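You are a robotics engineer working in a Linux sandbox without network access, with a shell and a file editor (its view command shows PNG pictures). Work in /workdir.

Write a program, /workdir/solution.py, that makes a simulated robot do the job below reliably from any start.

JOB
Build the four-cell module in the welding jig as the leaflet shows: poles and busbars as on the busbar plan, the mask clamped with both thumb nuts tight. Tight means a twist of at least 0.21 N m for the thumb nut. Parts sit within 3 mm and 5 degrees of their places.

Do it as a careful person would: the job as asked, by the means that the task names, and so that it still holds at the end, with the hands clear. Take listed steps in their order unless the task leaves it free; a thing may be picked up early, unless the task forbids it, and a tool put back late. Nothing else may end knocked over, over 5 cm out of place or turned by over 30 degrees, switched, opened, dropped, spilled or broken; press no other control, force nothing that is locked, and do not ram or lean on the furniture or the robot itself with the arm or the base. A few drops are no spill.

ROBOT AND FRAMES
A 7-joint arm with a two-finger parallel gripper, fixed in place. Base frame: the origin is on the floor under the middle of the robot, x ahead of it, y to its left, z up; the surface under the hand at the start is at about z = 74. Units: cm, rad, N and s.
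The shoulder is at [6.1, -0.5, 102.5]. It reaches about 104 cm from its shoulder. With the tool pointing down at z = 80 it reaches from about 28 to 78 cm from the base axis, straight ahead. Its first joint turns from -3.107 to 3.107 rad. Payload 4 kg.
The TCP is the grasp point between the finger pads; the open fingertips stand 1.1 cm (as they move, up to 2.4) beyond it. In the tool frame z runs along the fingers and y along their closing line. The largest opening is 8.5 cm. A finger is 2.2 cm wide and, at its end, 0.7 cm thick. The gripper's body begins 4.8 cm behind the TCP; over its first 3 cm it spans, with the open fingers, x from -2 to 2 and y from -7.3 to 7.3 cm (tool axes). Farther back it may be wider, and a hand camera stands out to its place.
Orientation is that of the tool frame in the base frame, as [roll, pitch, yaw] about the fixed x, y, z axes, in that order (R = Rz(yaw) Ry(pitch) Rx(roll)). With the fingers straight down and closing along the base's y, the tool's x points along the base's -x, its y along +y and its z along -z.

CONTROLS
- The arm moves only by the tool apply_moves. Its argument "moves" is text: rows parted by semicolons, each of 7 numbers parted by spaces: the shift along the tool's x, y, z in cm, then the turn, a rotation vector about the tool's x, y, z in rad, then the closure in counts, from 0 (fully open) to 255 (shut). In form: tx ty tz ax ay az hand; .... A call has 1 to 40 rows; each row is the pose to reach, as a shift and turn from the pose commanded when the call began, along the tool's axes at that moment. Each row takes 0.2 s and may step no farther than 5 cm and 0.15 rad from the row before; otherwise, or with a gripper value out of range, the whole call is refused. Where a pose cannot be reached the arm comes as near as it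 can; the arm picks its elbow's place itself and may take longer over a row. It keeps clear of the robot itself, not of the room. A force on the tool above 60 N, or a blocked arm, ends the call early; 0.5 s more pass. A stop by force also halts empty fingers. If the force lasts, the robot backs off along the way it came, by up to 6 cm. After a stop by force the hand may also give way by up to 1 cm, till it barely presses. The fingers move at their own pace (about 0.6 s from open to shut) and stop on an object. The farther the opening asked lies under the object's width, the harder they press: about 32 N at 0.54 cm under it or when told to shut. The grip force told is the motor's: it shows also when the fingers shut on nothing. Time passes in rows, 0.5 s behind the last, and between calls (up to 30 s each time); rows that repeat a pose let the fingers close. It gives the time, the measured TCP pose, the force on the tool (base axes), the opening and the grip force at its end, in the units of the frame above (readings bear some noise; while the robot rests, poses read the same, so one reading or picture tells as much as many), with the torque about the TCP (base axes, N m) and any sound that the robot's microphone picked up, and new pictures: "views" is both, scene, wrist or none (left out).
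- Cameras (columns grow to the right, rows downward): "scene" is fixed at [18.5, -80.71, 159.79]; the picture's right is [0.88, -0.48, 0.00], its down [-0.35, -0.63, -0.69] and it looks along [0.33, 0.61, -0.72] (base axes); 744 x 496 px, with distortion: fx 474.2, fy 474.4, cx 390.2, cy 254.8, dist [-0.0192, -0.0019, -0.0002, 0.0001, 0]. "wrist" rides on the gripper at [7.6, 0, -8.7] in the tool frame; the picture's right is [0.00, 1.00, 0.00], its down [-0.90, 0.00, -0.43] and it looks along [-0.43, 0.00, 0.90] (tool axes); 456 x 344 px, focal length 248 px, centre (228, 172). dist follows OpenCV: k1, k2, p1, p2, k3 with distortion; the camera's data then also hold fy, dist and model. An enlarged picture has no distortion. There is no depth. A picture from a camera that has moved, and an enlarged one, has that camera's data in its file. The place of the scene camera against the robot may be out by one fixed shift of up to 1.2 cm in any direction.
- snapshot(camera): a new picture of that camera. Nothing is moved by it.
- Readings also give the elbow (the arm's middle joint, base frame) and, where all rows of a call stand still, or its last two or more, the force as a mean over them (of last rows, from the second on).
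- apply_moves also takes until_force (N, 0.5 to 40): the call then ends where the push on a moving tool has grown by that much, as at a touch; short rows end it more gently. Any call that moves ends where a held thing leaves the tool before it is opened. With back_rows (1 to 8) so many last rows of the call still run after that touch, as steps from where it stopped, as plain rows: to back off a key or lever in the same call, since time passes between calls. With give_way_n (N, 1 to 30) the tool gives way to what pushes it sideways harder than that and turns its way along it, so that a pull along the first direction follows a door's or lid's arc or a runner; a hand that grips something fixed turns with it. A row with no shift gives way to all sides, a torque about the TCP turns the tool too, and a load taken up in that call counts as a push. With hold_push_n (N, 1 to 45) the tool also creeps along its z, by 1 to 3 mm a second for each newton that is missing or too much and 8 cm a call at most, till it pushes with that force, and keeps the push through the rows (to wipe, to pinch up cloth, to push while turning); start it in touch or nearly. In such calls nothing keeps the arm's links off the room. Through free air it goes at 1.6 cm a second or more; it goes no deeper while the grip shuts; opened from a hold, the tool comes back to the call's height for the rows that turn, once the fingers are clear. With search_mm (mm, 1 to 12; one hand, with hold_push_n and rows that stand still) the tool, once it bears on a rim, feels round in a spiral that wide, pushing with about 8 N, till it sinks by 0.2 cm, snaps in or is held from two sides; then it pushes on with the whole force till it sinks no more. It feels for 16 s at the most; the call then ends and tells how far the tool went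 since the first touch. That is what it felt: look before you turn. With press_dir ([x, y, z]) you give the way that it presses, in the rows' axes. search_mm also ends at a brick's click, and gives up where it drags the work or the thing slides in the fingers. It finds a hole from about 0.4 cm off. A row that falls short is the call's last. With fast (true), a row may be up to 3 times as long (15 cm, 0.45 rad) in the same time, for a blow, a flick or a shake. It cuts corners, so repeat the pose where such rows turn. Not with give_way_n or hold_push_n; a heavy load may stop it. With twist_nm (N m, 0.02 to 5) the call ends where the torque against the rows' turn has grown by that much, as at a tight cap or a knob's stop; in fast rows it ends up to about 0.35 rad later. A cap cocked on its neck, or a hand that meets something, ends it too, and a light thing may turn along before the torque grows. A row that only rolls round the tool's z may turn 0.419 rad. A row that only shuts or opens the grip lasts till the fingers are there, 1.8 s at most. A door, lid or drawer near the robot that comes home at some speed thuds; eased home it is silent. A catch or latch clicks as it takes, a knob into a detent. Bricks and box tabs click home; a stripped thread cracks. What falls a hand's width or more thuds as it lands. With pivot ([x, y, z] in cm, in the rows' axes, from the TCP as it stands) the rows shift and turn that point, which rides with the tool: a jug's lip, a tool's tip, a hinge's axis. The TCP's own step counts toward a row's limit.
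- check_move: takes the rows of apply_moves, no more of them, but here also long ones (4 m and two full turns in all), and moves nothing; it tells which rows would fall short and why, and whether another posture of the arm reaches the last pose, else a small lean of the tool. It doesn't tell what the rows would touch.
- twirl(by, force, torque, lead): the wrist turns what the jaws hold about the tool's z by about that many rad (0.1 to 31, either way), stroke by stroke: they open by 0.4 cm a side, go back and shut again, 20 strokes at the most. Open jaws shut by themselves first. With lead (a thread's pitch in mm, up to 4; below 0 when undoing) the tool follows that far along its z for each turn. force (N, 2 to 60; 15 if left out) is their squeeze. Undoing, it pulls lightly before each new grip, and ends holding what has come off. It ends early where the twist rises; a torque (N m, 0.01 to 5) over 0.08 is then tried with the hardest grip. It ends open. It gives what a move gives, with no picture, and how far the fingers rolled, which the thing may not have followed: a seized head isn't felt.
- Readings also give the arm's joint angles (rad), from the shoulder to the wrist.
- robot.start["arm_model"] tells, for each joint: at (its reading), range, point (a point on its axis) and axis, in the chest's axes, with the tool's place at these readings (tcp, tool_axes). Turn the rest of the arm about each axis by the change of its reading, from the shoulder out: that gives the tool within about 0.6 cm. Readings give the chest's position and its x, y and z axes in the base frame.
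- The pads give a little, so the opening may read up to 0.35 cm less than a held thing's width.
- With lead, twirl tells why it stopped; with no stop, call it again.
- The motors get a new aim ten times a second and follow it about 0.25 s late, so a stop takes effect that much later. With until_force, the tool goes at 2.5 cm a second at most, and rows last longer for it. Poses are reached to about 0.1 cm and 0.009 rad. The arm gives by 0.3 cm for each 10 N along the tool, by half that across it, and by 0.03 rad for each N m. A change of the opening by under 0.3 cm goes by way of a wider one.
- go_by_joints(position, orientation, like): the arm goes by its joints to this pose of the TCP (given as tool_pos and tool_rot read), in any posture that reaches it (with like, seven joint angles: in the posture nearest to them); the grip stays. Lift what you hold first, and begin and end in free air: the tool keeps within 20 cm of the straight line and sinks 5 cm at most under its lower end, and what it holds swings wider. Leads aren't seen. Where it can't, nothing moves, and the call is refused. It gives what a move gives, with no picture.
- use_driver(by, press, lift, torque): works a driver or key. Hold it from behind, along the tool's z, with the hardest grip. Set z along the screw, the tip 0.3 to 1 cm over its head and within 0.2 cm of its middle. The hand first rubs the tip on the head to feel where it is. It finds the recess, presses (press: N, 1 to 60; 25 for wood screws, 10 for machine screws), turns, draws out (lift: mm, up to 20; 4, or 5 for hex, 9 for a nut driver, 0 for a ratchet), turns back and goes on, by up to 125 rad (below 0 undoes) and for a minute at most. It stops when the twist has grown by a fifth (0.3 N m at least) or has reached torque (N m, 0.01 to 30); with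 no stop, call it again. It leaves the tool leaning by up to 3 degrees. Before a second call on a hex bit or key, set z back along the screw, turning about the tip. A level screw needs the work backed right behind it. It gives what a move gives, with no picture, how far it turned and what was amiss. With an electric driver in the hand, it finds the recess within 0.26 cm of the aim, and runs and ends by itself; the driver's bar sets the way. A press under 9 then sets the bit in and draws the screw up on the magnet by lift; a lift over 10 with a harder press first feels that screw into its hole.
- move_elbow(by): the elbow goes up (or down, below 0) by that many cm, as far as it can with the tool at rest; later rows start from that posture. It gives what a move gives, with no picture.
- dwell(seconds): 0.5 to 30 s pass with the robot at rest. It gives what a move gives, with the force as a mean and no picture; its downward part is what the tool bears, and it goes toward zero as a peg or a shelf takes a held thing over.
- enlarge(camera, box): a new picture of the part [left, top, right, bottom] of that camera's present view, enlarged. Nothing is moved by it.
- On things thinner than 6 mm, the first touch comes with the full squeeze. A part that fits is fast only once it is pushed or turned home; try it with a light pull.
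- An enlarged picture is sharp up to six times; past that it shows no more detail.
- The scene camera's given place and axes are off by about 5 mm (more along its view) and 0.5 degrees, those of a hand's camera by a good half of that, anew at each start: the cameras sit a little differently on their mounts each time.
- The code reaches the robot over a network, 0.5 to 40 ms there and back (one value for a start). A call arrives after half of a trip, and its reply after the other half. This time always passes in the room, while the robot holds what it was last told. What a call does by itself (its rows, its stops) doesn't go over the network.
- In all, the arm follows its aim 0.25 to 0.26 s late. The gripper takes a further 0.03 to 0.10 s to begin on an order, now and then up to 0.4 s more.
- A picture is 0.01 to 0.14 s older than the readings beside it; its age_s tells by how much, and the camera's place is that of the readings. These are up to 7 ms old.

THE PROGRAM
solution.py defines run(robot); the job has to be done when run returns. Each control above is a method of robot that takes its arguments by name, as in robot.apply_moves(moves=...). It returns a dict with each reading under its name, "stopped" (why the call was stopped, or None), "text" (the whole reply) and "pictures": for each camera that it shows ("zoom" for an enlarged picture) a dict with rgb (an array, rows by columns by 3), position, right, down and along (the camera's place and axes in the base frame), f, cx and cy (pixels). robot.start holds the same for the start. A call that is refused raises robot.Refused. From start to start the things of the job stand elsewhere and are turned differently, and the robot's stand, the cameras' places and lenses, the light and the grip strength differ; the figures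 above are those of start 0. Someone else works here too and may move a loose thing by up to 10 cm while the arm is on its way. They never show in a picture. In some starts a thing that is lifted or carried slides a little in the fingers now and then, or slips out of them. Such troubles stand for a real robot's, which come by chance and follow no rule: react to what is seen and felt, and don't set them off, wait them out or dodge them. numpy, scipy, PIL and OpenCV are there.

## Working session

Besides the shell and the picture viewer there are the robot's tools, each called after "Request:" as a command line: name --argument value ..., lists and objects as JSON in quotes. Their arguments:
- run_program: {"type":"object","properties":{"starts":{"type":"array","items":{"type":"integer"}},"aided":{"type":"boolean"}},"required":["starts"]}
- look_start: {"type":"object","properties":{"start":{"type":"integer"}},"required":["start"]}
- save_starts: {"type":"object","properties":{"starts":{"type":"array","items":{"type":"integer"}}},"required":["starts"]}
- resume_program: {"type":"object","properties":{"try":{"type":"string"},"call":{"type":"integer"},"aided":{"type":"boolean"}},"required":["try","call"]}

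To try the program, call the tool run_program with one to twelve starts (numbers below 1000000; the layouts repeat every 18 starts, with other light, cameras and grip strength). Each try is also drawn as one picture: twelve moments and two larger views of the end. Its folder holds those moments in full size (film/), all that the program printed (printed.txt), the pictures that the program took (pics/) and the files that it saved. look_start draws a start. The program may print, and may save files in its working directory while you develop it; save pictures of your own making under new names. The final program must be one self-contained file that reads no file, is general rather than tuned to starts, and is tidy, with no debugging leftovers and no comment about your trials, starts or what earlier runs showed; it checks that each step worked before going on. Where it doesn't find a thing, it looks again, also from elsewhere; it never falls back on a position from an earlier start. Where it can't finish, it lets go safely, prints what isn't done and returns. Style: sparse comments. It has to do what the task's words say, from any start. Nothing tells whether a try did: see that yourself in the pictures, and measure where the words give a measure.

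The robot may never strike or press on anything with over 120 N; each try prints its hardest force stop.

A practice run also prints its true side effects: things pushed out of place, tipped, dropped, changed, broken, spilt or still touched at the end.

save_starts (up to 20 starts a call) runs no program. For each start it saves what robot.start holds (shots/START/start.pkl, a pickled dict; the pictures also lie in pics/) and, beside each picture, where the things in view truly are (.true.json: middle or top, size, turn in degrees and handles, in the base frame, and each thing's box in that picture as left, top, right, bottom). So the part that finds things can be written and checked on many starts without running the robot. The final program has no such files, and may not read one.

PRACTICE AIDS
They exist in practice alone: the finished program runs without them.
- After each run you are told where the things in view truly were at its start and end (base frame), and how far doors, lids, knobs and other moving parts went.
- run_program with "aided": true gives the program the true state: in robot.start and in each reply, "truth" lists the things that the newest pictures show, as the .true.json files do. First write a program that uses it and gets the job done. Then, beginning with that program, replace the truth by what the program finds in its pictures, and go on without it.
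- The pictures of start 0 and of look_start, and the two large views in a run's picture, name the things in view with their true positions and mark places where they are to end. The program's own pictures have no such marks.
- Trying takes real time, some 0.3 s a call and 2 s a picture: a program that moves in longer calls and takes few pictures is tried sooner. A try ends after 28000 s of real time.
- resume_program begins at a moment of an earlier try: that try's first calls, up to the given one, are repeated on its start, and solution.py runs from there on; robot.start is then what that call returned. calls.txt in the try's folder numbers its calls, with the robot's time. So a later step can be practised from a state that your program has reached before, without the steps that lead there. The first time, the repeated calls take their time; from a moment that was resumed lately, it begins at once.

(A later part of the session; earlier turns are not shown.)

```bash
cd /workdir; ls runs | tail -30; for d in runs/027_* runs/025_*; do echo $d; grep -i "twirl" $d/trace.txt | cut -c1-200 | tail -12; done | head -150
```

```text
021_start82
022_start73
023_start7
023_start9
024_start7
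025_start100
025_start72
025_start74
025_start75
025_start77
025_start80
025_start81
025_start83
025_start86
025_start87
025_start89
025_start91
026_start72
027_start108
027_start109
027_start110
027_start111
027_start112
027_start113
027_start114
027_start115
027_start116
027_start117
027_start118
027_start119
runs/027_start108
 884.0 #548   twirl {'by': 15.7, 'force': 15, 'torque': 0.07, 'lead': 1.25} [61.03  4.87 92.06] F [-0.2  0.6  0. ] w 4.25 mean force: [0.16, -0.26, 0.19] | fingers rolled: 15.184 | strokes: 6
 944.2 #551   twirl {'by': 15.7, 'force': 15, 'torque': 0.07, 'lead': 1.25} [60.95  4.86 91.86] F [0.1 0.8 0.3] w 3.94 mean force: [0.06, 0.23, 0.03] | fingers rolled: 12.392 | strokes: 5
1043.4 #580   twirl {'by': 15.7, 'force': 15, 'torque': 0.07, 'lead': 1.25} [ 61.01 -16.72  92.13] F [ 1.3 -0.2 -0.4] w 4.02 mean force: [-0.1, 0.05, 0.08] | fingers rolled: 15.708 | strokes: 6
1105.7 #585   twirl {'by': 14.682048994783653, 'force': 15, 'torque': 0.07, 'lead': 1.25} [ 60.99 -16.79  91.64] F [ 0.5  0.3 -0.1] w 3.92 mean force: [-0.08, 0.02, -0.25] | fingers rolled: 14.312 | s
1169.3 #588   twirl {'by': 15.7, 'force': 15, 'torque': 0.07, 'lead': 1.25} [ 61.01 -16.74  91.48] F [0.4 0.  0.1] w 3.92 mean force: [0.13, 0.22, -0.01] | fingers rolled: 9.669 | strokes: 6 | stopped
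1182.0 #589   twirl {'by': -4.0, 'force': 15, 'torque': 0.32, 'lead': -1.25} [ 60.99 -16.75  91.54] F [ 0.6 -0.6 -0.1] w 3.92 mean force: [-0.13, 0.1, -0.05] | fingers rolled: -3.997 | strokes: 2
1248.1 #594   twirl {'by': 15.7, 'force': 15, 'torque': 0.32, 'lead': 1.25} [60.99  4.84 91.38] F [-0.6 -0.7  0.3] w 4.12 mean force: [-0.1, -0.1, 0.01] | fingers rolled: 11.414 | strokes: 6 | stopped
1273.9 #599   twirl {'by': 15.7, 'force': 15, 'torque': 0.32, 'lead': 1.25} [ 61.03 -16.72  91.36] F [-0.1  0.  -0.1] w 3.99 mean force: [-0.01, -0.11, 0.02] | fingers rolled: 2.897 | strokes: 3 | sto
1297.2 #604   twirl {'by': 15.7, 'force': 15, 'torque': 0.32, 'lead': 1.25} [60.93  4.82 91.3 ] F [1.2 0.3 0.4] w 4.13 mean force: [0.03, -0.25, -0.01] | fingers rolled: 0.663 | strokes: 2 | stopped: 
1317.6 #609   twirl {'by': 15.7, 'force': 15, 'torque': 0.32, 'lead': 1.25} [ 60.99 -16.76  91.24] F [ 0.9  0.3 -0.8] w 4.12 mean force: [-0.05, -0.04, 0.14] | fingers rolled: 0.663 | strokes: 2 | sto
runs/027_start109
 945.6 #588   twirl {'by': 15.7, 'force': 15, 'torque': 0.07, 'lead': 1.25} [60.96 -0.18 92.1 ] F [-0.1 -0.3  0.1] w 3.92 mean force: [-0.14, 0.16, 0.02] | fingers rolled: 14.661 | strokes: 6
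1018.6 #591   twirl {'by': 15.7, 'force': 15, 'torque': 0.07, 'lead': 1.25} [61.   -0.2  91.83] F [-0.9 -0.8  0.8] w 3.92 mean force: [-0.07, 0.01, 0.12] | fingers rolled: 15.708 | strokes: 6
1052.9 #594   twirl {'by': 6.157713413081508, 'force': 15, 'torque': 0.07, 'lead': 1.25} [60.97 -0.18 91.76] F [0.  0.4 1.1] w 4.02 mean force: [0.0, -0.04, 0.44] | fingers rolled: 6.161 | strokes: 3
1161.7 #633   twirl {'by': 15.7, 'force': 15, 'torque': 0.07, 'lead': 1.25} [ 60.98 -21.79  91.89] F [-0.3 -0.5 -0.3] w 4.1 mean force: [0.17, -0.02, 0.0] | fingers rolled: 15.708 | strokes: 6
1230.0 #636   twirl {'by': 15.7, 'force': 15, 'torque': 0.07, 'lead': 1.25} [ 61.02 -21.79  91.65] F [-1.4  0.4 -0.7] w 4.1 mean force: [0.13, 0.23, -0.19] | fingers rolled: 13.788 | strokes: 5
1277.3 #639   twirl {'by': 7.128393918042188, 'force': 15, 'torque': 0.07, 'lead': 1.25} [ 60.98 -21.79  91.52] F [-0.7  0.3  0.3] w 3.9 mean force: [-0.07, 0.03, 0.1] | fingers rolled: 7.121 | stroke
1294.4 #642   twirl {'by': 15.7, 'force': 15, 'torque': 0.07, 'lead': 1.25} [ 60.96 -21.79  91.48] F [0.2 0.  0.1] w 3.9 mean force: [-0.11, 0.15, -0.09] | fingers rolled: 1.431 | strokes: 3 | stopped
1307.3 #643   twirl {'by': -4.0, 'force': 15, 'torque': 0.32, 'lead': -1.25} [ 60.95 -21.82  91.51] F [0.  0.3 0. ] w 3.9 mean force: [-0.29, 0.02, 0.18] | fingers rolled: -3.997 | strokes: 2
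1331.6 #648   twirl {'by': 15.7, 'force': 15, 'torque': 0.32, 'lead': 1.25} [61.03 -0.16 91.36] F [0.1 0.3 0.5] w 3.98 mean force: [-0.09, 0.23, -0.1] | fingers rolled: 2.88 | strokes: 3 | stopped: th
1369.3 #653   twirl {'by': 15.7, 'force': 15, 'torque': 0.32, 'lead': 1.25} [ 61.06 -21.79  91.36] F [-0.1 -0.3  0.2] w 4.16 mean force: [0.0, -0.34, -0.16] | fingers rolled: 4.206 | strokes: 4 | stop
1387.3 #658   twirl {'by': 15.7, 'force': 15, 'torque': 0.32, 'lead': 1.25} [60.92 -0.18 91.34] F [-0.8  0.1 -0.1] w 4.09 mean force: [-0.1, -0.01, -0.03] | fingers rolled: 0.0 | strokes: 2 | stopped:
1405.6 #663   twirl {'by': 15.7, 'force': 15, 'torque': 0.32, 'lead': 1.25} [ 60.91 -21.69  91.41] F [ 0.1 -0.3 -1.1] w 4.01 mean force: [0.05, 0.02, 0.06] | fingers rolled: 0.035 | strokes: 2 | stopp
runs/027_start110
runs/027_start111
1244.0 #852   twirl {'by': 15.7, 'force': 15, 'torque': 0.07, 'lead': 1.25} [55.96 -5.16 91.9 ] F [0.7 0.1 0.5] w 3.88 mean force: [0.07, -0.11, 0.07] | fingers rolled: 14.312 | strokes: 6
1317.0 #855   twirl {'by': 15.7, 'force': 15, 'torque': 0.07, 'lead': 1.25} [55.96 -5.21 91.59] F [-0.4  0.  -0.3] w 3.88 mean force: [-0.06, -0.31, -0.1] | fingers rolled: 15.708 | strokes: 6
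1428.1 #884   twirl {'by': 15.7, 'force': 15, 'torque': 0.07, 'lead': 1.25} [ 56.02 -26.75  91.98] F [ 0.2 -0.1 -0.2] w 4.07 mean force: [0.03, -0.2, 0.09] | fingers rolled: 15.708 | strokes: 6
1498.5 #887   twirl {'by': 15.7, 'force': 15, 'torque': 0.07, 'lead': 1.25} [ 56.   -26.81  91.8 ] F [-0.3  1.1  0. ] w 3.92 mean force: [0.14, 0.03, -0.05] | fingers rolled: 14.329 | strokes: 7
1563.3 #890   twirl {'by': 15.7, 'force': 15, 'torque': 0.07, 'lead': 1.25} [ 55.98 -26.78  91.58] F [ 0.6 -0.9 -0.3] w 3.92 mean force: [0.12, 0.06, 0.2] | fingers rolled: 9.477 | strokes: 6 | stoppe
1588.4 #891   twirl {'by': -4.0, 'force': 15, 'torque': 0.32, 'lead': -1.25} [ 56.01 -26.81  91.66] F [-0.1  0.3 -0.4] w 3.92 mean force: [-0.14, 0.16, -0.09] | fingers rolled: -3.997 | strokes: 3
1657.9 #896   twirl {'by': 15.7, 'force': 15, 'torque': 0.32, 'lead': 1.25} [56.02 -5.17 91.25] F [0.5 0.1 0.3] w 4.16 mean force: [0.22, -0.08, -0.3] | fingers rolled: 9.268 | strokes: 6 | stopped: t
1679.7 #901   twirl {'by': 15.7, 'force': 15, 'torque': 0.32, 'lead': 1.25} [ 56.01 -26.79  91.28] F [ 0.1 -0.3  0.3] w 4.19 mean force: [-0.22, 0.0, 0.04] | fingers rolled: 0.82 | strokes: 2 | stoppe
1698.7 #906   twirl {'by': 15.7, 'force': 15, 'torque': 0.32, 'lead': 1.25} [56.04 -5.19 91.25] F [ 0.4 -0.2  0. ] w 4.16 mean force: [0.17, 0.15, -0.02] | fingers rolled: 0.017 | strokes: 2 | stopped
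runs/027_start112
 951.2 #570   twirl {'by': 15.7, 'force': 15, 'torque': 0.07, 'lead': 1.25} [51.03 -5.19 91.93] F [ 0.3  0.5 -0.3] w 3.89 mean force: [-0.05, -0.13, -0.38] | fingers rolled: 14.486 | strokes: 6
1023.2 #573   twirl {'by': 15.7, 'force': 15, 'torque': 0.07, 'lead': 1.25} [51.   -5.12 91.66] F [ 0.2  1.  -0.8] w 3.89 mean force: [-0.03, -0.25, -0.1] | fingers rolled: 12.566 | strokes: 5
1080.3 #576   twirl {'by': 9.284289347658964, 'force': 15, 'torque': 0.07, 'lead': 1.25} [50.98 -5.14 91.44] F [-0.1 -0.8 -0.2] w 4.01 mean force: [0.06, -0.34, 0.03] | fingers rolled: 9.285 | strokes
1215.0 #627   twirl {'by': 15.7, 'force': 15, 'torque': 0.07, 'lead': 1.25} [ 50.97 -26.79  92.04] F [-0.1  1.   0. ] w 4.14 mean force: [-0.02, 0.16, -0.16] | fingers rolled: 15.708 | strokes: 6
1277.5 #630   twirl {'by': 15.7, 'force': 15, 'torque': 0.07, 'lead': 1.25} [ 51.   -26.76  91.84] F [ 0.6  0.6 -0.3] w 4.2 mean force: [0.12, -0.1, -0.09] | fingers rolled: 14.486 | strokes: 6
1325.1 #633   twirl {'by': 7.478255367575158, 'force': 15, 'torque': 0.07, 'lead': 1.25} [ 51.03 -26.72  91.71] F [ 1.2 -0.1  0.5] w 4.12 mean force: [0.07, 0.33, 0.11] | fingers rolled: 7.47 | stroke
1340.5 #638   twirl {'by': 15.7, 'force': 15, 'torque': 0.07, 'lead': 1.25} [ 51.   -26.79  91.47] F [-0.3 -0.4  0. ] w 3.89 mean force: [0.08, 0.17, -0.2] | fingers rolled: 0.297 | strokes: 2 | stopp
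1353.0 #639   twirl {'by': -4.0, 'force': 15, 'torque': 0.32, 'lead': -1.25} [ 51.01 -26.84  91.55] F [0.  0.1 0.3] w 3.89 mean force: [-0.02, -0.01, -0.2] | fingers rolled: -3.997 | strokes: 2
1379.4 #644   twirl {'by': 15.7, 'force': 15, 'torque': 0.32, 'lead': 1.25} [51.02 -5.18 91.36] F [-0.3  0.1  0. ] w 4.16 mean force: [0.18, -0.01, 0.0] | fingers rolled: 3.246 | strokes: 3 | stopped:
1415.1 #649   twirl {'by': 15.7, 'force': 15, 'torque': 0.32, 'lead': 1.25} [ 51.02 -26.84  91.35] F [0.5 0.  0.2] w 4.05 mean force: [0.2, 0.05, -0.16] | fingers rolled: 3.7 | strokes: 4 | stopped: t
1434.2 #654   twirl {'by': 15.7, 'force': 15, 'torque': 0.32, 'lead': 1.25} [50.96 -5.19 91.34] F [ 0.9  0.  -0.1] w 4.07 mean force: [-0.3, -0.06, 0.07] | fingers rolled: 0.192 | strokes: 2 | stopped
1452.4 #659   twirl {'by': 15.7, 'force': 15, 'torque': 0.32, 'lead': 1.25} [ 50.97 -26.79  91.33] F [ 0.   0.7 -0.3] w 3.99 mean force: [-0.1, -0.05, 0.0] | fingers rolled: 0.017 | strokes: 2 | stopp
runs/027_start113
1636.2 #709   twirl {'by': 15.7, 'force': 15, 'torque': 0.32, 'lead': 1.25} [56.07 -0.22 91.35] F [ 0.1 -0.3  0.1] w 4.12 mean force: [0.02, -0.01, 0.19] | fingers rolled: 10.001 | strokes: 7 | stoppe
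1674.3 #714   twirl {'by': 15.7, 'force': 15, 'torque': 0.32, 'lead': 1.25} [ 56.01 -21.84  91.37] F [-0.8  0.5 -1. ] w 4.12 mean force: [-0.05, 0.22, -0.06] | fingers rolled: 4.224 | strokes: 4 | sto
1692.5 #719   twirl {'by': 15.7, 'force': 15, 'torque': 0.32, 'lead': 1.25} [55.86 -0.19 91.34] F [0.4 0.  0.1] w 4.12 mean force: [0.08, -0.02, 0.15] | fingers rolled: 0.192 | strokes: 2 | stopped: t
1748.0 #724   twirl {'by': 15.7, 'force': 15, 'torque': 0.32, 'lead': 1.25} [ 56.07 -21.83  91.35] F [ 0.  -0.1 -0.5] w 4.12 mean force: [-0.14, 0.02, -0.14] | fingers rolled: 7.365 | strokes: 5 | sto
1813.5 #730   twirl {'by': 15.7, 'force': 15, 'torque': 0.32, 'lead': 1.25} [56.   -0.16 91.35] F [ 0.  -0.7  0.3] w 4.14 mean force: [-0.26, 0.05, -0.09] | fingers rolled: 6.859 | strokes: 7 | stoppe
1834.5 #735   twirl {'by': 15.7, 'force': 15, 'torque': 0.32, 'lead': 1.25} [ 55.84 -21.79  91.39] F [-0.3  0.   0.6] w 4.11 mean force: [0.2, -0.01, -0.04] | fingers rolled: 0.681 | strokes: 2 | stop
1903.0 #740   twirl {'by': 15.7, 'force': 15, 'torque': 0.32, 'lead': 1.25} [56.08 -0.21 91.36] F [ 0.6 -0.6 -0.1] w 4.14 mean force: [0.47, -0.24, -0.02] | fingers rolled: 12.915 | strokes: 7
1949.2 #741   twirl {'by': 15.7, 'force': 15, 'torque': 0.32, 'lead': 1.25} [56.02 -0.22 91.36] F [ 0.4  0.  -0.2] w 4.06 mean force: [0.04, 0.12, -0.02] | fingers rolled: 3.351 | strokes: 5 | stopped
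1970.3 #746   twirl {'by': 15.7, 'force': 15, 'torque': 0.32, 'lead': 1.25} [ 56.05 -21.81  91.37] F [ 0.4 -0.7 -0.6] w 4.12 mean force: [-0.18, 0.0, 0.1] | fingers rolled: 0.663 | strokes: 2 | stoppe
2016.5 #751   twirl {'by': 15.7, 'force': 15, 'torque': 0.32, 'lead': 1.25} [56.01 -0.19 91.4 ] F [ 0.4 -1.   0.7] w 4.12 mean force: [0.1, -0.24, -0.14] | fingers rolled: 5.899 | strokes: 5 | stopped
2038.4 #756   twirl {'by': 15.7, 'force': 15, 'torque': 0.32, 'lead': 1.25} [ 55.94 -21.8   91.37] F [-0.4 -0.3 -0.4] w 4.12 mean force: [0.0, 0.1, 0.05] | fingers rolled: 0.663 | strokes: 2 | stopped
2057.0 #761   twirl {'by': 15.7, 'force': 15, 'torque': 0.32, 'lead': 1.25} [55.97 -0.18 91.34] F [ 0.8 -0.3  0.9] w 4.12 mean force: [-0.08, 0.33, -0.14] | fingers rolled: 0.192 | strokes: 2 | stoppe
runs/027_start114
1546.3 #1056   twirl {'by': 15.7, 'force': 15, 'torque': 0.07, 'lead': 1.25} [55.94  4.82 92.2 ] F [0.6 0.6 0.1] w 3.98 mean force: [0.04, 0.09, 0.08] | fingers rolled: 14.661 | strokes: 6
1620.0 #1061   twirl {'by': 15.7, 'force': 15, 'torque': 0.07, 'lead': 1.25} [55.98  4.81 91.58] F [-0.3 -0.3  0.2] w 3.86 mean force: [0.08, 0.1, -0.04] | fingers rolled: 15.708 | strokes: 6
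1720.5 #1092   twirl {'by': 15.7, 'force': 15, 'torque': 0.07, 'lead': 1.25} [ 56.02 -16.81  91.99] F [ 0.1  0.9 -0.3] w 3.93 mean force: [-0.28, -0.09, -0.08] | fingers rolled: 15.708 | strokes: 6
1787.6 #1095   twirl {'by': 15.7, 'force': 15, 'torque': 0.07, 'lead': 1.25} [ 56.01 -16.83  91.7 ] F [1.1 0.2 0.7] w 3.93 mean force: [-0.19, 0.09, -0.31] | fingers rolled: 14.312 | strokes: 6
1850.1 #1098   twirl {'by': 15.7, 'force': 15, 'torque': 0.07, 'lead': 1.25} [ 55.98 -16.81  91.51] F [-0.3 -0.1 -0.6] w 3.96 mean force: [-0.24, -0.14, -0.04] | fingers rolled: 9.268 | strokes: 5
1861.4 #1099   twirl {'by': 15.7, 'force': 15, 'torque': 0.07, 'lead': 1.25} [ 55.98 -16.8   91.53] F [0.6 0.7 0.4] w 4.17 mean force: [0.01, -0.06, 0.21] | fingers rolled: 0.035 | strokes: 2 | stoppe
1873.9 #1100   twirl {'by': -4.0, 'force': 15, 'torque': 0.32, 'lead': -1.25} [ 56.01 -16.78  91.64] F [ 0.5 -0.1 -0.4] w 4.17 mean force: [0.07, 0.13, -0.1] | fingers rolled: -3.997 | strokes: 2
1925.1 #1105   twirl {'by': 15.7, 'force': 15, 'torque': 0.32, 'lead': 1.25} [55.98  4.79 91.36] F [ 0.2 -0.4  1.2] w 4.24 mean force: [-0.1, 0.09, -0.11] | fingers rolled: 9.338 | strokes: 5 | stoppe
1952.0 #1110   twirl {'by': 15.7, 'force': 15, 'torque': 0.32, 'lead': 1.25} [ 56.02 -16.76  91.39] F [-0.4  0.4  0.7] w 4.08 mean force: [0.09, 0.04, 0.1] | fingers rolled: 3.142 | strokes: 3 | stopp
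1972.0 #1115   twirl {'by': 15.7, 'force': 15, 'torque': 0.32, 'lead': 1.25} [55.94  4.84 91.41] F [-0.4 -0.1  0.3] w 4.01 mean force: [0.07, -0.1, -0.03] | fingers rolled: 0.035 | strokes: 2 | stoppe
1988.9 #1120   twirl {'by': 15.7, 'force': 15, 'torque': 0.32, 'lead': 1.25} [ 56.1  -16.8   91.42] F [ 0.6 -0.1  0.2] w 3.9 mean force: [-0.21, 0.15, 0.19] | fingers rolled: 0.017 | strokes: 2 | stop
runs/027_start115
 879.3 #550   twirl {'by': 15.7, 'force': 15, 'torque': 0.07, 'lead': 1.25} [55.97  4.82 92.2 ] F [ 0.1  0.3 -0.5] w 3.91 mean force: [0.04, 0.05, 0.08] | fingers rolled: 15.01 | strokes: 6
 954.0 #555   twirl {'by': 15.7, 'force': 15, 'torque': 0.07, 'lead': 1.25} [55.88  4.79 91.56] F [0.1 0.4 0.6] w 3.87 mean force: [0.18, 0.01, 0.09] | fingers rolled: 15.708 | strokes: 6
1111.8 #622   twirl {'by': 15.7, 'force': 15, 'torque': 0.07, 'lead': 1.25} [ 56.01 -16.81  92.05] F [-0.3  0.   0.5] w 3.93 mean force: [-0.21, -0.01, 0.08] | fingers rolled: 15.708 | strokes: 6
1175.5 #625   twirl {'by': 15.7, 'force': 15, 'torque': 0.07, 'lead': 1.25} [ 56.06 -16.83  91.88] F [-0.9  0.1  1.6] w 3.99 mean force: [-0.01, -0.28, 0.21] | fingers rolled: 13.963 | strokes: 5
1245.7 #630   twirl {'by': 15.7, 'force': 15, 'torque': 0.07, 'lead': 1.25} [ 55.99 -16.82  91.33] F [-0.2  0.5 -0.2] w 3.91 mean force: [0.0, -0.11, -0.07] | fingers rolled: 10.332 | strokes: 6 | sto
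1258.5 #631   twirl {'by': -4.0, 'force': 15, 'torque': 0.32, 'lead': -1.25} [ 55.95 -16.78  91.4 ] F [0.4 1.  0.1] w 3.91 mean force: [-0.05, -0.14, 0.23] | fingers rolled: -3.997 | strokes: 2
1310.3 #636   twirl {'by': 15.7, 'force': 15, 'torque': 0.32, 'lead': 1.25} [56.03  4.8  91.42] F [-0.5 -0.9  0. ] w 4.16 mean force: [0.04, 0.0, -0.05] | fingers rolled: 8.203 | strokes: 5 | stopped:
1336.4 #641   twirl {'by': 15.7, 'force': 15, 'torque': 0.32, 'lead': 1.25} [ 56.05 -16.78  91.4 ] F [ 0.4 -0.3 -0.1] w 4.21 mean force: [-0.27, 0.06, 0.18] | fingers rolled: 3.089 | strokes: 3 | stop
1357.7 #646   twirl {'by': 15.7, 'force': 15, 'torque': 0.32, 'lead': 1.25} [55.92  4.82 91.24] F [0.  0.3 0. ] w 4.17 mean force: [0.09, 0.21, 0.09] | fingers rolled: 0.297 | strokes: 2 | stopped: th
1375.6 #651   twirl {'by': 15.7, 'force': 15, 'torque': 0.32, 'lead': 1.25} [ 56.03 -16.8   91.33] F [-0.3  0.8  1. ] w 4.0 mean force: [-0.11, -0.04, -0.15] | fingers rolled: 0.035 | strokes: 2 | sto
runs/027_start116
1221.4 #675   twirl {'by': 15.7, 'force': 15, 'torque': 0.07, 'lead': 1.25} [ 61.04 -11.79  92.1 ] F [0.  1.  0.9] w 4.04 mean force: [-0.03, -0.14, 0.12] | fingers rolled: 15.708 | strokes: 6
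1284.0 #678   twirl {'by': 15.7, 'force': 15, 'torque': 0.07, 'lead': 1.25} [ 61.05 -11.81  91.84] F [-0.1  0.2 -0.3] w 3.93 mean force: [0.24, 0.04, -0.18] | fingers rolled: 13.614 | strokes: 5
1317.8 #681   twirl {'by': 6.299318809789671, 'force': 15, 'torque': 0.07, 'lead': 1.25} [ 60.99 -11.81  91.72] F [ 0.1 -0.3 -0.2] w 3.93 mean force: [-0.24, -0.11, 0.12] | fingers rolled: 6.283 | str
1361.0 #684   twirl {'by': 15.7, 'force': 15, 'torque': 0.07, 'lead': 1.25} [ 60.99 -11.83  91.67] F [-0.6 -0.1  0.1] w 4.01 mean force: [0.0, 0.25, 0.18] | fingers rolled: 3.979 | strokes: 4 | stoppe
1386.4 #685   twirl {'by': -4.0, 'force': 15, 'torque': 0.32, 'lead': -1.25} [ 61.03 -11.83  91.74] F [0.6 0.4 0. ] w 4.17 mean force: [-0.36, 0.03, -0.19] | fingers rolled: -3.997 | strokes: 3
1445.5 #690   twirl {'by': 15.7, 'force': 15, 'torque': 0.32, 'lead': 1.25} [61.05  9.79 91.4 ] F [-0.8  0.5 -0.8] w 4.13 mean force: [0.14, -0.15, -0.04] | fingers rolled: 9.809 | strokes: 6 | stoppe
1471.4 #695   twirl {'by': 15.7, 'force': 15, 'torque': 0.32, 'lead': 1.25} [ 61.04 -11.75  91.37] F [ 0.   0.9 -0.3] w 4.11 mean force: [-0.06, -0.08, 0.12] | fingers rolled: 2.897 | strokes: 3 | sto
1494.3 #700   twirl {'by': 15.7, 'force': 15, 'torque': 0.32, 'lead': 1.25} [60.97  9.83 91.35] F [-0.5 -0.6  0.3] w 4.14 mean force: [0.02, -0.23, 0.09] | fingers rolled: 0.524 | strokes: 2 | stopped
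1535.9 #705   twirl {'by': 15.7, 'force': 15, 'torque': 0.32, 'lead': 1.25} [ 60.99 -11.76  91.39] F [-0.5  0.  -0.3] w 3.92 mean force: [-0.01, -0.06, -0.2] | fingers rolled: 3.56 | strokes: 5 | stop
1562.0 #710   twirl {'by': 15.7, 'force': 15, 'torque': 0.32, 'lead': 1.25} [61.    9.82 91.36] F [-0.5 -0.3 -0.6] w 4.14 mean force: [0.07, -0.11, 0.01] | fingers rolled: 2.007 | strokes: 3 | stopped
1581.1 #715   twirl {'by': 15.7, 'force': 15, 'torque': 0.32, 'lead': 1.25} [ 61.   -11.76  91.41] F [0.1 0.6 0. ] w 3.94 mean force: [0.02, 0.02, 0.03] | fingers rolled: 0.017 | strokes: 2 | stopped:
1602.5 #720   twirl {'by': 15.7, 'force': 15, 'torque': 0.32, 'lead': 1.25} [60.96  9.78 91.41] F [0.  0.1 1.1] w 4.12 mean force: [-0.07, -0.07, -0.14] | fingers rolled: 0.663 | strokes: 2 | stopped:
runs/027_start117
 865.3 #543   twirl {'by': 15.7, 'force': 15, 'torque': 0.07, 'lead': 1.25} [56.06  4.83 92.28] F [ 0.5 -0.4  0.5] w 4.1 mean force: [-0.29, -0.07, -0.02] | fingers rolled: 14.661 | strokes: 6
 939.8 #548   twirl {'by': 15.7, 'force': 15, 'torque': 0.07, 'lead': 1.25} [56.01  4.83 91.56] F [ 0.7 -0.1  0.8] w 3.87 mean force: [0.02, -0.07, -0.1] | fingers rolled: 15.708 | strokes: 6
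1103.7 #618   twirl {'by': 15.7, 'force': 15, 'torque': 0.07, 'lead': 1.25} [ 56.05 -16.74  92.17] F [ 0.4 -1.2  0.6] w 4.2 mean force: [-0.1, 0.02, 0.02] | fingers rolled: 15.708 | strokes: 6
1167.4 #623   twirl {'by': 15.7, 'force': 15, 'torque': 0.07, 'lead': 1.25} [ 56.03 -16.82  91.6 ] F [-0.3 -0.2 -1.3] w 3.91 mean force: [-0.12, -0.04, 0.03] | fingers rolled: 14.312 | strokes: 6
1226.5 #626   twirl {'by': 15.7, 'force': 15, 'torque': 0.07, 'lead': 1.25} [ 56.01 -16.79  91.42] F [-0.4  0.5  0. ] w 3.91 mean force: [-0.17, -0.09, 0.04] | fingers rolled: 8.901 | strokes: 5 | sto
1239.4 #627   twirl {'by': -4.0, 'force': 15, 'torque': 0.32, 'lead': -1.25} [ 55.99 -16.8   91.44] F [-0.3  0.2  0.4] w 4.08 mean force: [-0.06, 0.16, -0.07] | fingers rolled: -3.997 | strokes: 2
1291.0 #632   twirl {'by': 15.7, 'force': 15, 'torque': 0.32, 'lead': 1.25} [56.01  4.76 91.37] F [-0.3  0.  -0.1] w 4.18 mean force: [-0.01, -0.15, -0.01] | fingers rolled: 8.447 | strokes: 5 | stopp
1318.1 #637   twirl {'by': 15.7, 'force': 15, 'torque': 0.32, 'lead': 1.25} [ 55.99 -16.79  91.4 ] F [-0.7  0.2 -0.4] w 4.19 mean force: [-0.09, -0.11, -0.1] | fingers rolled: 3.246 | strokes: 3 | sto
1339.2 #642   twirl {'by': 15.7, 'force': 15, 'torque': 0.32, 'lead': 1.25} [55.97  4.82 91.39] F [0.7 0.  0.3] w 3.98 mean force: [-0.14, -0.1, 0.08] | fingers rolled: 0.035 | strokes: 2 | stopped: t
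1357.2 #647   twirl {'by': 15.7, 'force': 15, 'torque': 0.32, 'lead': 1.25} [ 56.05 -16.81  91.31] F [ 0.5 -0.5 -0.2] w 4.07 mean force: [0.05, 0.03, -0.07] | fingers rolled: 0.192 | strokes: 2 | stop
runs/027_start118
runs/027_start119
 890.5 #531   twirl {'by': 15.7, 'force': 15, 'torque': 0.07, 'lead': 1.25} [61.01  4.84 91.85] F [-0.9  0.  -0.7] w 3.87 mean force: [0.46, -0.25, -0.13] | fingers rolled: 14.835 | strokes: 6
 952.0 #534   twirl {'by': 15.7, 'force': 15, 'torque': 0.07, 'lead': 1.25} [60.96  4.84 91.7 ] F [0.1 0.4 0.3] w 3.87 mean force: [-0.09, -0.19, -0.15] | fingers rolled: 12.566 | strokes: 5
 996.6 #537   twirl {'by': 8.484557671388885, 'force': 15, 'torque': 0.07, 'lead': 1.25} [60.99  4.79 91.54] F [-0.5  0.5 -0.1] w 3.87 mean force: [-0.24, -0.24, -0.04] | fingers rolled: 8.482 | strok
1092.5 #563   twirl {'by': 15.7, 'force': 15, 'torque': 0.07, 'lead': 1.25} [ 61.05 -16.78  92.16] F [0.4 0.5 0.4] w 3.92 mean force: [-0.18, 0.03, -0.02] | fingers rolled: 15.708 | strokes: 6
1154.4 #566   twirl {'by': 15.7, 'force': 15, 'torque': 0.07, 'lead': 1.25} [ 61.06 -16.8   91.94] F [ 0.  -0.5 -0.2] w 3.92 mean force: [-0.16, -0.2, 0.09] | fingers rolled: 13.963 | strokes: 5
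1198.5 #569   twirl {'by': 6.328342230392351, 'force': 15, 'torque': 0.07, 'lead': 1.25} [ 61.04 -16.78  91.94] F [0.  0.8 0.4] w 3.92 mean force: [0.15, 0.09, 0.0] | fingers rolled: 6.336 | strokes: 
1218.2 #574   twirl {'by': 15.7, 'force': 15, 'torque': 0.07, 'lead': 1.25} [ 61.02 -16.84  91.41] F [-0.1 -0.7  0.4] w 3.92 mean force: [0.16, -0.13, -0.09] | fingers rolled: 1.658 | strokes: 3 | sto
1230.9 #575   twirl {'by': -4.0, 'force': 15, 'torque': 0.32, 'lead': -1.25} [ 60.95 -16.72  91.49] F [ 0.4 -0.7  1.3] w 4.12 mean force: [0.14, 0.22, -0.07] | fingers rolled: -3.997 | strokes: 2
1258.6 #580   twirl {'by': 15.7, 'force': 15, 'torque': 0.32, 'lead': 1.25} [60.99  4.82 91.37] F [ 0.  -0.3 -0.8] w 3.96 mean force: [-0.21, -0.22, 0.26] | fingers rolled: 2.88 | strokes: 3 | stopped
1294.1 #585   twirl {'by': 15.7, 'force': 15, 'torque': 0.32, 'lead': 1.25} [ 61.04 -16.79  91.42] F [-1.3 -0.2  0.1] w 4.01 mean force: [-0.01, 0.02, 0.1] | fingers rolled: 2.827 | strokes: 4 | stopp
1315.9 #590   twirl {'by': 15.7, 'force': 15, 'torque': 0.32, 'lead': 1.25} [60.94  4.86 91.38] F [0.  0.3 0.9] w 3.97 mean force: [-0.04, -0.06, 0.13] | fingers rolled: 0.017 | strokes: 2 | stopped: 
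1334.4 #595   twirl {'by': 15.7, 'force': 15, 'torque': 0.32, 'lead': 1.25} [ 60.95 -16.74  91.29] F [ 0.  -0.8 -0.3] w 4.15 mean force: [-0.05, 0.04, 0.02] | fingers rolled: 0.035 | strokes: 2 | stop
runs/025_start100
1322.7 #815   twirl {'by': 15.7, 'force': 15, 'torque': 0.07, 'lead': 1.25} [61.03  4.8  91.92] F [0.3 0.3 0.1] w 3.91 mean force: [-0.03, -0.3, -0.22] | fingers rolled: 14.312 | strokes: 6
1395.7 #818   twirl {'by': 15.7, 'force': 15, 'torque': 0.07, 'lead': 1.25} [60.98  4.86 91.61] F [ 0.6 -0.7  0.1] w 3.91 mean force: [0.0, 0.21, -0.18] | fingers rolled: 15.708 | strokes: 6
1522.5 #859   twirl {'by': 15.7, 'force': 15, 'torque': 0.07, 'lead': 1.25} [ 61.08 -16.71  91.82] F [-0.2 -0.1 -0.6] w 4.2 mean force: [0.0, -0.09, 0.07] | fingers rolled: 15.708 | strokes: 6
1596.6 #862   twirl {'by': 15.7, 'force': 15, 'torque': 0.07, 'lead': 1.25} [ 61.1  -16.77  91.47] F [-0.3  0.6  0. ] w 3.9 mean force: [0.05, -0.35, 0.13] | fingers rolled: 13.963 | strokes: 5
1656.6 #865   twirl {'by': 15.7, 'force': 15, 'torque': 0.07, 'lead': 1.25} [ 61.04 -16.76  91.36] F [0.3 0.5 0.2] w 3.94 mean force: [0.01, -0.04, 0.0] | fingers rolled: 9.023 | strokes: 5 | stopped:
1669.3 #866   twirl {'by': -4.0, 'force': 15, 'torque': 0.32, 'lead': -1.25} [ 61.06 -16.77  91.44] F [ 0.   1.1 -0.2] w 4.08 mean force: [0.18, -0.06, 0.03] | fingers rolled: -3.997 | strokes: 2
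1728.7 #871   twirl {'by': 15.7, 'force': 15, 'torque': 0.32, 'lead': 1.25} [60.97  4.79 91.31] F [ 0.   0.3 -0.6] w 4.21 mean force: [0.06, 0.09, -0.17] | fingers rolled: 8.919 | strokes: 6 | stopped
1755.0 #876   twirl {'by': 15.7, 'force': 15, 'torque': 0.32, 'lead': 1.25} [ 61.02 -16.73  91.44] F [ 0.   0.  -0.5] w 4.07 mean force: [-0.08, -0.13, 0.12] | fingers rolled: 1.955 | strokes: 3 | sto
1774.1 #881   twirl {'by': 15.7, 'force': 15, 'torque': 0.32, 'lead': 1.25} [60.93  4.83 91.32] F [-0.2  0.1 -0.3] w 4.08 mean force: [-0.01, 0.12, 0.06] | fingers rolled: 0.017 | strokes: 2 | stopped
1792.5 #886   twirl {'by': 15.7, 'force': 15, 'torque': 0.32, 'lead': 1.25} [ 61.03 -16.78  91.33] F [ 0.  -1.2  0. ] w 4.21 mean force: [-0.1, -0.05, 0.04] | fingers rolled: 0.367 | strokes: 2 | stop
runs/025_start72
 906.9 #568   twirl {'by': 15.7, 'force': 15, 'torque': 0.07, 'lead': 1.25} [60.98  4.85 92.02] F [-0.4  0.  -0.7] w 4.14 mean force: [0.08, -0.09, -0.37] | fingers rolled: 14.312 | strokes: 6
 979.0 #571   twirl {'by': 15.7, 'force': 15, 'torque': 0.07, 'lead': 1.25} [61.    4.84 91.84] F [-0.3  0.2 -1.3] w 4.14 mean force: [0.2, -0.25, -0.1] | fingers rolled: 15.533 | strokes: 6
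1231.0 #688   twirl {'by': 15.7, 'force': 15, 'torque': 0.07, 'lead': 1.25} [ 61.02 -16.77  91.84] F [-0.8 -0.3 -0.7] w 4.2 mean force: [-0.36, 0.16, 0.13] | fingers rolled: 13.963 | strokes: 5
1297.3 #691   twirl {'by': 15.7, 'force': 15, 'torque': 0.07, 'lead': 1.25} [ 61.02 -16.72  91.66] F [-0.8  0.1 -0.4] w 3.9 mean force: [-0.19, -0.13, 0.28] | fingers rolled: 12.566 | strokes: 5
1345.8 #694   twirl {'by': 7.587922008895245, 'force': 15, 'torque': 0.07, 'lead': 1.25} [ 61.03 -16.76  91.53] F [ 0.5 -0.1 -0.1] w 3.9 mean force: [-0.23, -0.06, -0.12] | fingers rolled: 7.592 | str
1388.1 #697   twirl {'by': 15.7, 'force': 15, 'torque': 0.07, 'lead': 1.25} [ 61.   -16.73  91.44] F [-0.5 -0.6 -0.4] w 3.97 mean force: [0.0, -0.06, 0.02] | fingers rolled: 5.568 | strokes: 5 | stopp
1413.0 #698   twirl {'by': -4.0, 'force': 15, 'torque': 0.32, 'lead': -1.25} [ 61.02 -16.74  91.46] F [-0.4  0.5 -0.9] w 4.05 mean force: [-0.04, 0.09, -0.18] | fingers rolled: -3.997 | strokes: 3
1463.9 #703   twirl {'by': 15.7, 'force': 15, 'torque': 0.32, 'lead': 1.25} [61.04  4.89 91.29] F [-0.4  0.3 -0.8] w 4.18 mean force: [0.09, 0.09, 0.11] | fingers rolled: 9.163 | strokes: 5 | stopped:
1489.7 #708   twirl {'by': 15.7, 'force': 15, 'torque': 0.32, 'lead': 1.25} [ 60.99 -16.81  91.39] F [-0.5  0.   0.1] w 3.88 mean force: [0.23, 0.05, -0.13] | fingers rolled: 2.758 | strokes: 3 | stop
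1510.4 #713   twirl {'by': 15.7, 'force': 15, 'torque': 0.32, 'lead': 1.25} [61.    4.84 91.36] F [0.  0.6 0. ] w 3.91 mean force: [0.17, 0.07, 0.09] | fingers rolled: 0.0 | strokes: 2 | stopped: the 
1530.3 #718   twirl {'by': 15.7, 'force': 15, 'torque': 0.32, 'lead': 1.25} [ 60.97 -16.74  91.32] F [ 1.  -0.5 -0.3] w 4.07 mean force: [0.11, -0.21, 0.02] | fingers rolled: 0.506 | strokes: 2 | stop
runs/025_start74
 926.7 #558   twirl {'by': 15.7, 'force': 15, 'torque': 0.07, 'lead': 1.25} [46.01  4.85 91.82] F [-0.9  0.  -0.1] w 3.92 mean force: [-0.22, -0.09, 0.12] | fingers rolled: 15.359 | strokes: 6
 988.4 #561   twirl {'by': 15.7, 'force': 15, 'torque': 0.07, 'lead': 1.25} [46.06  4.76 91.61] F [0.  0.3 0.1] w 3.92 mean force: [0.2, -0.17, -0.07] | fingers rolled: 12.566 | strokes: 5
1087.5 #588   twirl {'by': 15.7, 'force': 15, 'torque': 0.07, 'lead': 1.25} [ 46.05 -16.73  92.18] F [-0.9  0.5  0.4] w 3.92 mean force: [-0.09, -0.02, -0.01] | fingers rolled: 14.312 | strokes: 5
1152.7 #591   twirl {'by': 15.7, 'force': 15, 'torque': 0.07, 'lead': 1.25} [ 46.07 -16.78  92.02] F [ 0.1  0.4 -1.2] w 3.92 mean force: [-0.14, -0.02, -0.04] | fingers rolled: 12.566 | strokes: 5
```

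```bash
cd /workdir; grep -i "twirl" runs/027_start113/trace.txt | sed -e 's/mean force[^|]*|//' | cut -c1-330; cat dev/b_arm.py; ls runs/027_start113; cat runs/027_start113/printed.txt | tail -20
```

```text
1034.7 #640   twirl {'by': 15.7, 'force': 15, 'torque': 0.07, 'lead': 1.25} [56.   -0.2  92.28] F [-0.4 -0.3 -0.1] w 4.19  fingers rolled: 14.486 | strokes: 6
1109.1 #645   twirl {'by': 15.7, 'force': 15, 'torque': 0.07, 'lead': 1.25} [55.97 -0.17 91.53] F [ 1.1 -0.2  0. ] w 4.17  fingers rolled: 15.708 | strokes: 6
1211.2 #675   twirl {'by': 15.7, 'force': 15, 'torque': 0.07, 'lead': 1.25} [ 55.95 -21.8   92.14] F [-0.1  0.1 -0.1] w 4.26  fingers rolled: 15.708 | strokes: 6
1274.2 #680   twirl {'by': 15.16817666918899, 'force': 15, 'torque': 0.07, 'lead': 1.25} [ 55.93 -21.72  91.66] F [-0.6 -0.3  1. ] w 3.92  fingers rolled: 13.963 | strokes: 5
1340.2 #683   twirl {'by': 15.7, 'force': 15, 'torque': 0.07, 'lead': 1.25} [ 55.98 -21.79  91.39] F [-0.3 -0.5 -0.3] w 3.92  fingers rolled: 10.105 | strokes: 6 | stopped: the twist at the wrist rose to the torque asked for
1365.2 #684   twirl {'by': -4.0, 'force': 15, 'torque': 0.32, 'lead': -1.25} [ 55.97 -21.8   91.44] F [0.3 0.2 0.3] w 4.11  fingers rolled: -3.997 | strokes: 3
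1415.3 #689   twirl {'by': 15.7, 'force': 15, 'torque': 0.32, 'lead': 1.25} [55.99 -0.22 91.24] F [ 0.  -0.5  0. ] w 4.11  fingers rolled: 8.901 | strokes: 5 | stopped: the twist at the wrist rose to the torque asked for
1469.7 #694   twirl {'by': 15.7, 'force': 15, 'torque': 0.32, 'lead': 1.25} [ 55.99 -21.81  91.4 ] F [-0.3  0.3  0.6] w 4.01  fingers rolled: 7.365 | strokes: 5 | stopped: the twist at the wrist rose to the torque asked for
1512.0 #699   twirl {'by': 15.7, 'force': 15, 'torque': 0.32, 'lead': 1.25} [55.97 -0.12 91.36] F [-0.6 -0.8  0.1] w 4.12  fingers rolled: 3.718 | strokes: 5 | stopped: the twist at the wrist rose to the torque asked for
1566.3 #704   twirl {'by': 15.7, 'force': 15, 'torque': 0.32, 'lead': 1.25} [ 55.98 -21.77  91.4 ] F [ 0.1  0.6 -0.3] w 4.12  fingers rolled: 7.365 | strokes: 5 | stopped: the twist at the wrist rose to the torque asked for
1636.2 #709   twirl {'by': 15.7, 'force': 15, 'torque': 0.32, 'lead': 1.25} [56.07 -0.22 91.35] F [ 0.1 -0.3  0.1] w 4.12  fingers rolled: 10.001 | strokes: 7 | stopped: the twist at the wrist rose to the torque asked for
1674.3 #714   twirl {'by': 15.7, 'force': 15, 'torque': 0.32, 'lead': 1.25} [ 56.01 -21.84  91.37] F [-0.8  0.5 -1. ] w 4.12  fingers rolled: 4.224 | strokes: 4 | stopped: the twist at the wrist rose to the torque asked for
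1692.5 #719   twirl {'by': 15.7, 'force': 15, 'torque': 0.32, 'lead': 1.25} [55.86 -0.19 91.34] F [0.4 0.  0.1] w 4.12  fingers rolled: 0.192 | strokes: 2 | stopped: the twist at the wrist rose to the torque asked for
1748.0 #724   twirl {'by': 15.7, 'force': 15, 'torque': 0.32, 'lead': 1.25} [ 56.07 -21.83  91.35] F [ 0.  -0.1 -0.5] w 4.12  fingers rolled: 7.365 | strokes: 5 | stopped: the twist at the wrist rose to the torque asked for
1813.5 #730   twirl {'by': 15.7, 'force': 15, 'torque': 0.32, 'lead': 1.25} [56.   -0.16 91.35] F [ 0.  -0.7  0.3] w 4.14  fingers rolled: 6.859 | strokes: 7 | stopped: the twist at the wrist rose to the torque asked for
1834.5 #735   twirl {'by': 15.7, 'force': 15, 'torque': 0.32, 'lead': 1.25} [ 55.84 -21.79  91.39] F [-0.3  0.   0.6] w 4.11  fingers rolled: 0.681 | strokes: 2 | stopped: the twist at the wrist rose to the torque asked for
1903.0 #740   twirl {'by': 15.7, 'force': 15, 'torque': 0.32, 'lead': 1.25} [56.08 -0.21 91.36] F [ 0.6 -0.6 -0.1] w 4.14  fingers rolled: 12.915 | strokes: 7
1949.2 #741   twirl {'by': 15.7, 'force': 15, 'torque': 0.32, 'lead': 1.25} [56.02 -0.22 91.36] F [ 0.4  0.  -0.2] w 4.06  fingers rolled: 3.351 | strokes: 5 | stopped: the twist at the wrist rose to the torque asked for
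1970.3 #746   twirl {'by': 15.7, 'force': 15, 'torque': 0.32, 'lead': 1.25} [ 56.05 -21.81  91.37] F [ 0.4 -0.7 -0.6] w 4.12  fingers rolled: 0.663 | strokes: 2 | stopped: the twist at the wrist rose to the torque asked for
2016.5 #751   twirl {'by': 15.7, 'force': 15, 'torque': 0.32, 'lead': 1.25} [56.01 -0.19 91.4 ] F [ 0.4 -1.   0.7] w 4.12  fingers rolled: 5.899 | strokes: 5 | stopped: the twist at the wrist rose to the torque asked for
2038.4 #756   twirl {'by': 15.7, 'force': 15, 'torque': 0.32, 'lead': 1.25} [ 55.94 -21.8   91.37] F [-0.4 -0.3 -0.4] w 4.12  fingers rolled: 0.663 | strokes: 2 | stopped: the twist at the wrist rose to the torque asked for
2057.0 #761   twirl {'by': 15.7, 'force': 15, 'torque': 0.32, 'lead': 1.25} [55.97 -0.18 91.34] F [ 0.8 -0.3  0.9] w 4.12  fingers rolled: 0.192 | strokes: 2 | stopped: the twist at the wrist rose to the torque asked for

# ---------------------------------------------------------------- the arm

MAX_OPENING = 8.5
CAMERA_MOUNT = pose([7.64, 0, -8.64], axes([-0.4305, 0, 0.9026], np.array([-0.9026, 0, -0.4305])))


def closure(opening):
    return int(round(np.interp(opening, [0, 0.81, 1.87, 3.53, 5.23, 6.85, 8.51], [255, 230, 200, 150, 100, 50, 0])))


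def tip_reach(opening):
    """How far the fingertips stand beyond the TCP."""
    return np.sqrt(5.715 ** 2 - (opening / 2 - 0.5) ** 2) - 3.25


class Arm:
    """Moves to poses given in the base frame and keeps track of the commanded pose."""

    def __init__(self, robot):
        self.robot = robot
        self.reply = robot.start
        self.aim = self.measured()
        self.grip, self.trail = closure(self.width), []
        model = robot.start["arm_model"]
        points = np.array(model["point"])
        self.shoulder = np.array(robot.start["chest position"]) + points[1] * [1, 0, 1]
        self.upper = np.linalg.norm(points[3] - points[1])
        self.fore = np.linalg.norm(points[5] - points[3])
        self.hand = np.linalg.norm(np.array(model["tcp"]) - points[5])

    @property
    def width(self):
        return self.reply["width"]

    @property
    def force(self):
        return np.array(self.reply["ft_force"])

    def measured(self):
        return pose(self.reply["tool_pos"], Rotation.from_euler("xyz", self.reply["tool_rot"]).as_matrix())

    def forearm(self, position, z):
        """Shoulder-to-wrist distance and the forearm's direction, with the elbow up."""
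        span = position - self.hand * z - self.shoulder
        length = np.linalg.norm(span)
        along = span / length
        up = unit(EZ - along[2] * along)
        cosine = np.clip((self.fore ** 2 + length ** 2 - self.upper ** 2) / (2 * self.fore * length), -1, 1)
        return length, along * cosine - up * np.sqrt(1 - cosine ** 2)

    def spin(self, T):
        """About the last joint's angle at this pose."""
        z = T[:3, 2]
        hinge = unit(np.cross(z, self.forearm(T[:3, 3], z)[1]))
        return -np.arctan2(np.cross(hinge, T[:3, 1]) @ z, hinge @ T[:3, 1])

    def with_spin(self, position, z, spin):
        hinge = unit(np.cross(z, self.forearm(position, z)[1]))
        return pose(position, axes(z, rot(-spin * z) @ hinge))

    def reaches(self, T, margin=0.0):
        position, z = T[:3, 3], T[:3, 2]
        length, forearm = self.forearm(position, z)
        bend = np.arccos(np.clip(forearm @ z, -1, 1))
        wrist = (position - self.hand * z - self.shoulder) * [1, 1, 0]
        camera = apply(T, CAMERA_MOUNT[:3, 3])
        return bool(25.5 + margin < length < self.upper + self.fore - 0.7 - margin and 0.4 + 0.07 * margin < bend < 1.95
                    and np.linalg.norm(wrist) > 15 + 1.5 * margin
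                    and unit(np.cross(z, forearm)) @ unit(np.cross(wrist, EZ)) > 0.12 * margin
                    and min(np.linalg.norm((p - self.shoulder)[:2]) for p in (position, camera)) > 17)

    def allows(self, T, margin=0.0):
        return self.reaches(T, margin) and abs(self.spin(T)) < 2.85

    def outward(self, position):
        return unit((position - self.shoulder) * [1, 1, 0])

    def present_spin(self):
        joint = self.reply["joint angles"][6]
        return joint + wrap(self.spin(self.aim) - joint)

    def twisted(self):
        """Whether the shoulder or the wrist has swung over to its other side, where the joints soon run out."""
        _, shoulder, upper, _, fore, wrist, _ = self.reply["joint angles"]
        return abs(upper) > (0.8 if shoulder < 0 else 2.0) or abs(fore) > 2.0 or wrist < 0

    def untwist(self, position):
        """Goes by the joints to the usual posture: elbow up, tool straight down."""
        out = self.outward(position)
        angles = Rotation.from_matrix(self.with_spin(position, -EZ, 0)[:3, :3]).as_euler("xyz")
        self.call("go_by_joints", position=position.tolist(), orientation=angles.tolist(),
                  like=[float(np.arctan2(out[1], out[0])), 0.25, 0, 1.4, 0, 1.5, 0])
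        self.aim = self.measured()

    def call(self, control, **arguments):
        try:
            self.reply = getattr(self.robot, control)(**arguments)
        except self.robot.Refused as refusal:
            raise Trouble("a call was refused (%s)" % refusal)
        return self.reply

    def send(self, poses, grips=None, **options):
        """One call of rows. Returns whether it ran to its end."""
        start, rows = self.aim, []
        for T, grip in zip(poses, grips or [self.grip] * len(poses)):
            step = inv(start) @ T
            rows.append("%.4f %.4f %.4f %.5f %.5f %.5f %d" % (*step[:3, 3], *rotvec(step[:3, :3]), grip))
            self.grip = grip
        self.call("apply_moves", moves="; ".join(rows), **options)
        fine = not self.reply["stopped"] and "out of reach" not in self.reply["text"]
        if fine and gap(self.measured(), poses[-1])[0] > 0.4:
            self.rest(1.0)
        now = self.measured()
        distance, angle = gap(now, poses[-1])
        if not fine or distance > 1.0 or angle > 0.06:
            self.aim = now
            self.trail = [start] + poses[:int(np.argmin([gap(now, T)[0] for T in poses]))]
            return False
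        self.aim = poses[-1] if np.linalg.norm(self.force) > 5 else blend(poses[-1], now, 0.15)
        return True

    def follow(self, path, speed=3.5, **options):
        """Runs along a dense list of poses, easing in and out; speed is in cm a row."""
        poses = [self.aim] + list(path)
        lengths = [max(d / speed, a / min(0.135, speed * 0.06), 1e-6)
                   for d, a in (gap(A, B) for A, B in zip(poses, poses[1:]))]
        marks = np.r_[0, np.cumsum(lengths)]
        count = int(np.ceil(marks[-1] + (2 if speed > 1 and marks[-1] > 0.3 else 0)))
        pace = np.minimum(np.minimum(np.arange(1, count + 1), np.arange(count, 0, -1)) / 3, 1)
        if speed <= 1:
            pace[:] = 1
        rows = []
        for mark in np.cumsum(pace) / pace.sum() * marks[-1]:
            i = min(np.searchsorted(marks, mark, side="right"), len(lengths)) - 1
            rows.append(blend(poses[i], poses[i + 1], (mark - marks[i]) / lengths[i]))
        return all(self.send(rows[i:i + 40], **options) for i in range(0, len(rows), 40))

    def arc(self, A, B, spin_a, spin_b, bow=(0, 0)):
        """Poses from A to B round the shoulder, the last joint turning evenly; bow bends them outward and up."""
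        a, b = A[:3, 3] - self.shoulder, B[:3, 3] - self.shoulder
        ends = np.array([[np.hypot(v[0], v[1]), np.arctan2(v[1], v[0]), v[2]] for v in (a, b)])
        za, zb = (rot(-end[1] * EZ) @ T[:3, 2] for end, T in zip(ends, (A, B)))
        count = int(max(np.linalg.norm(a - b) / 3, abs(spin_a - spin_b) / 0.15, np.linalg.norm(za - zb) / 0.1)) + 1
        path = []
        for share in np.arange(1, count + 1) / count:
            bend = np.sin(PI * share) ** 0.7 * np.array([bow[0], 0, bow[1]])
            radius, angle, height = ends[0] + share * (ends[1] - ends[0]) + bend
            z = rot(angle * EZ) @ unit(za + share * (zb - za))
            path.append(self.with_spin(self.shoulder + radius * heading(angle) + height * EZ, z,
                                       spin_a + share * (spin_b - spin_a)))
        return path

    def set_opening(self, opening):
        self.send([self.aim] * 3, [closure(opening)] * 3)

    def twirl(self, angle, torque, pitch):
        """Turns what is between the fingers along its thread. Returns how far, and whether the torque was met."""
        reply = self.call("twirl", by=float(angle), force=15, torque=torque, lead=float(np.copysign(10 * pitch, angle)))
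        self.aim, self.grip = self.measured(), closure(self.width)
        return abs(reply["fingers rolled"]), "torque asked" in (reply["stopped"] or "")

    def rest(self, seconds=0.5):
        """Stands still; returns the mean force on the tool."""
        return np.array(self.call("dwell", seconds=seconds)["mean force"])

calls.txt
film
film.png
pics
printed.txt
solution.py
trace.pkl
trace.txt
Setback: the thumb nuts keep giving.
The module is built and both thumb nuts are tight.
```

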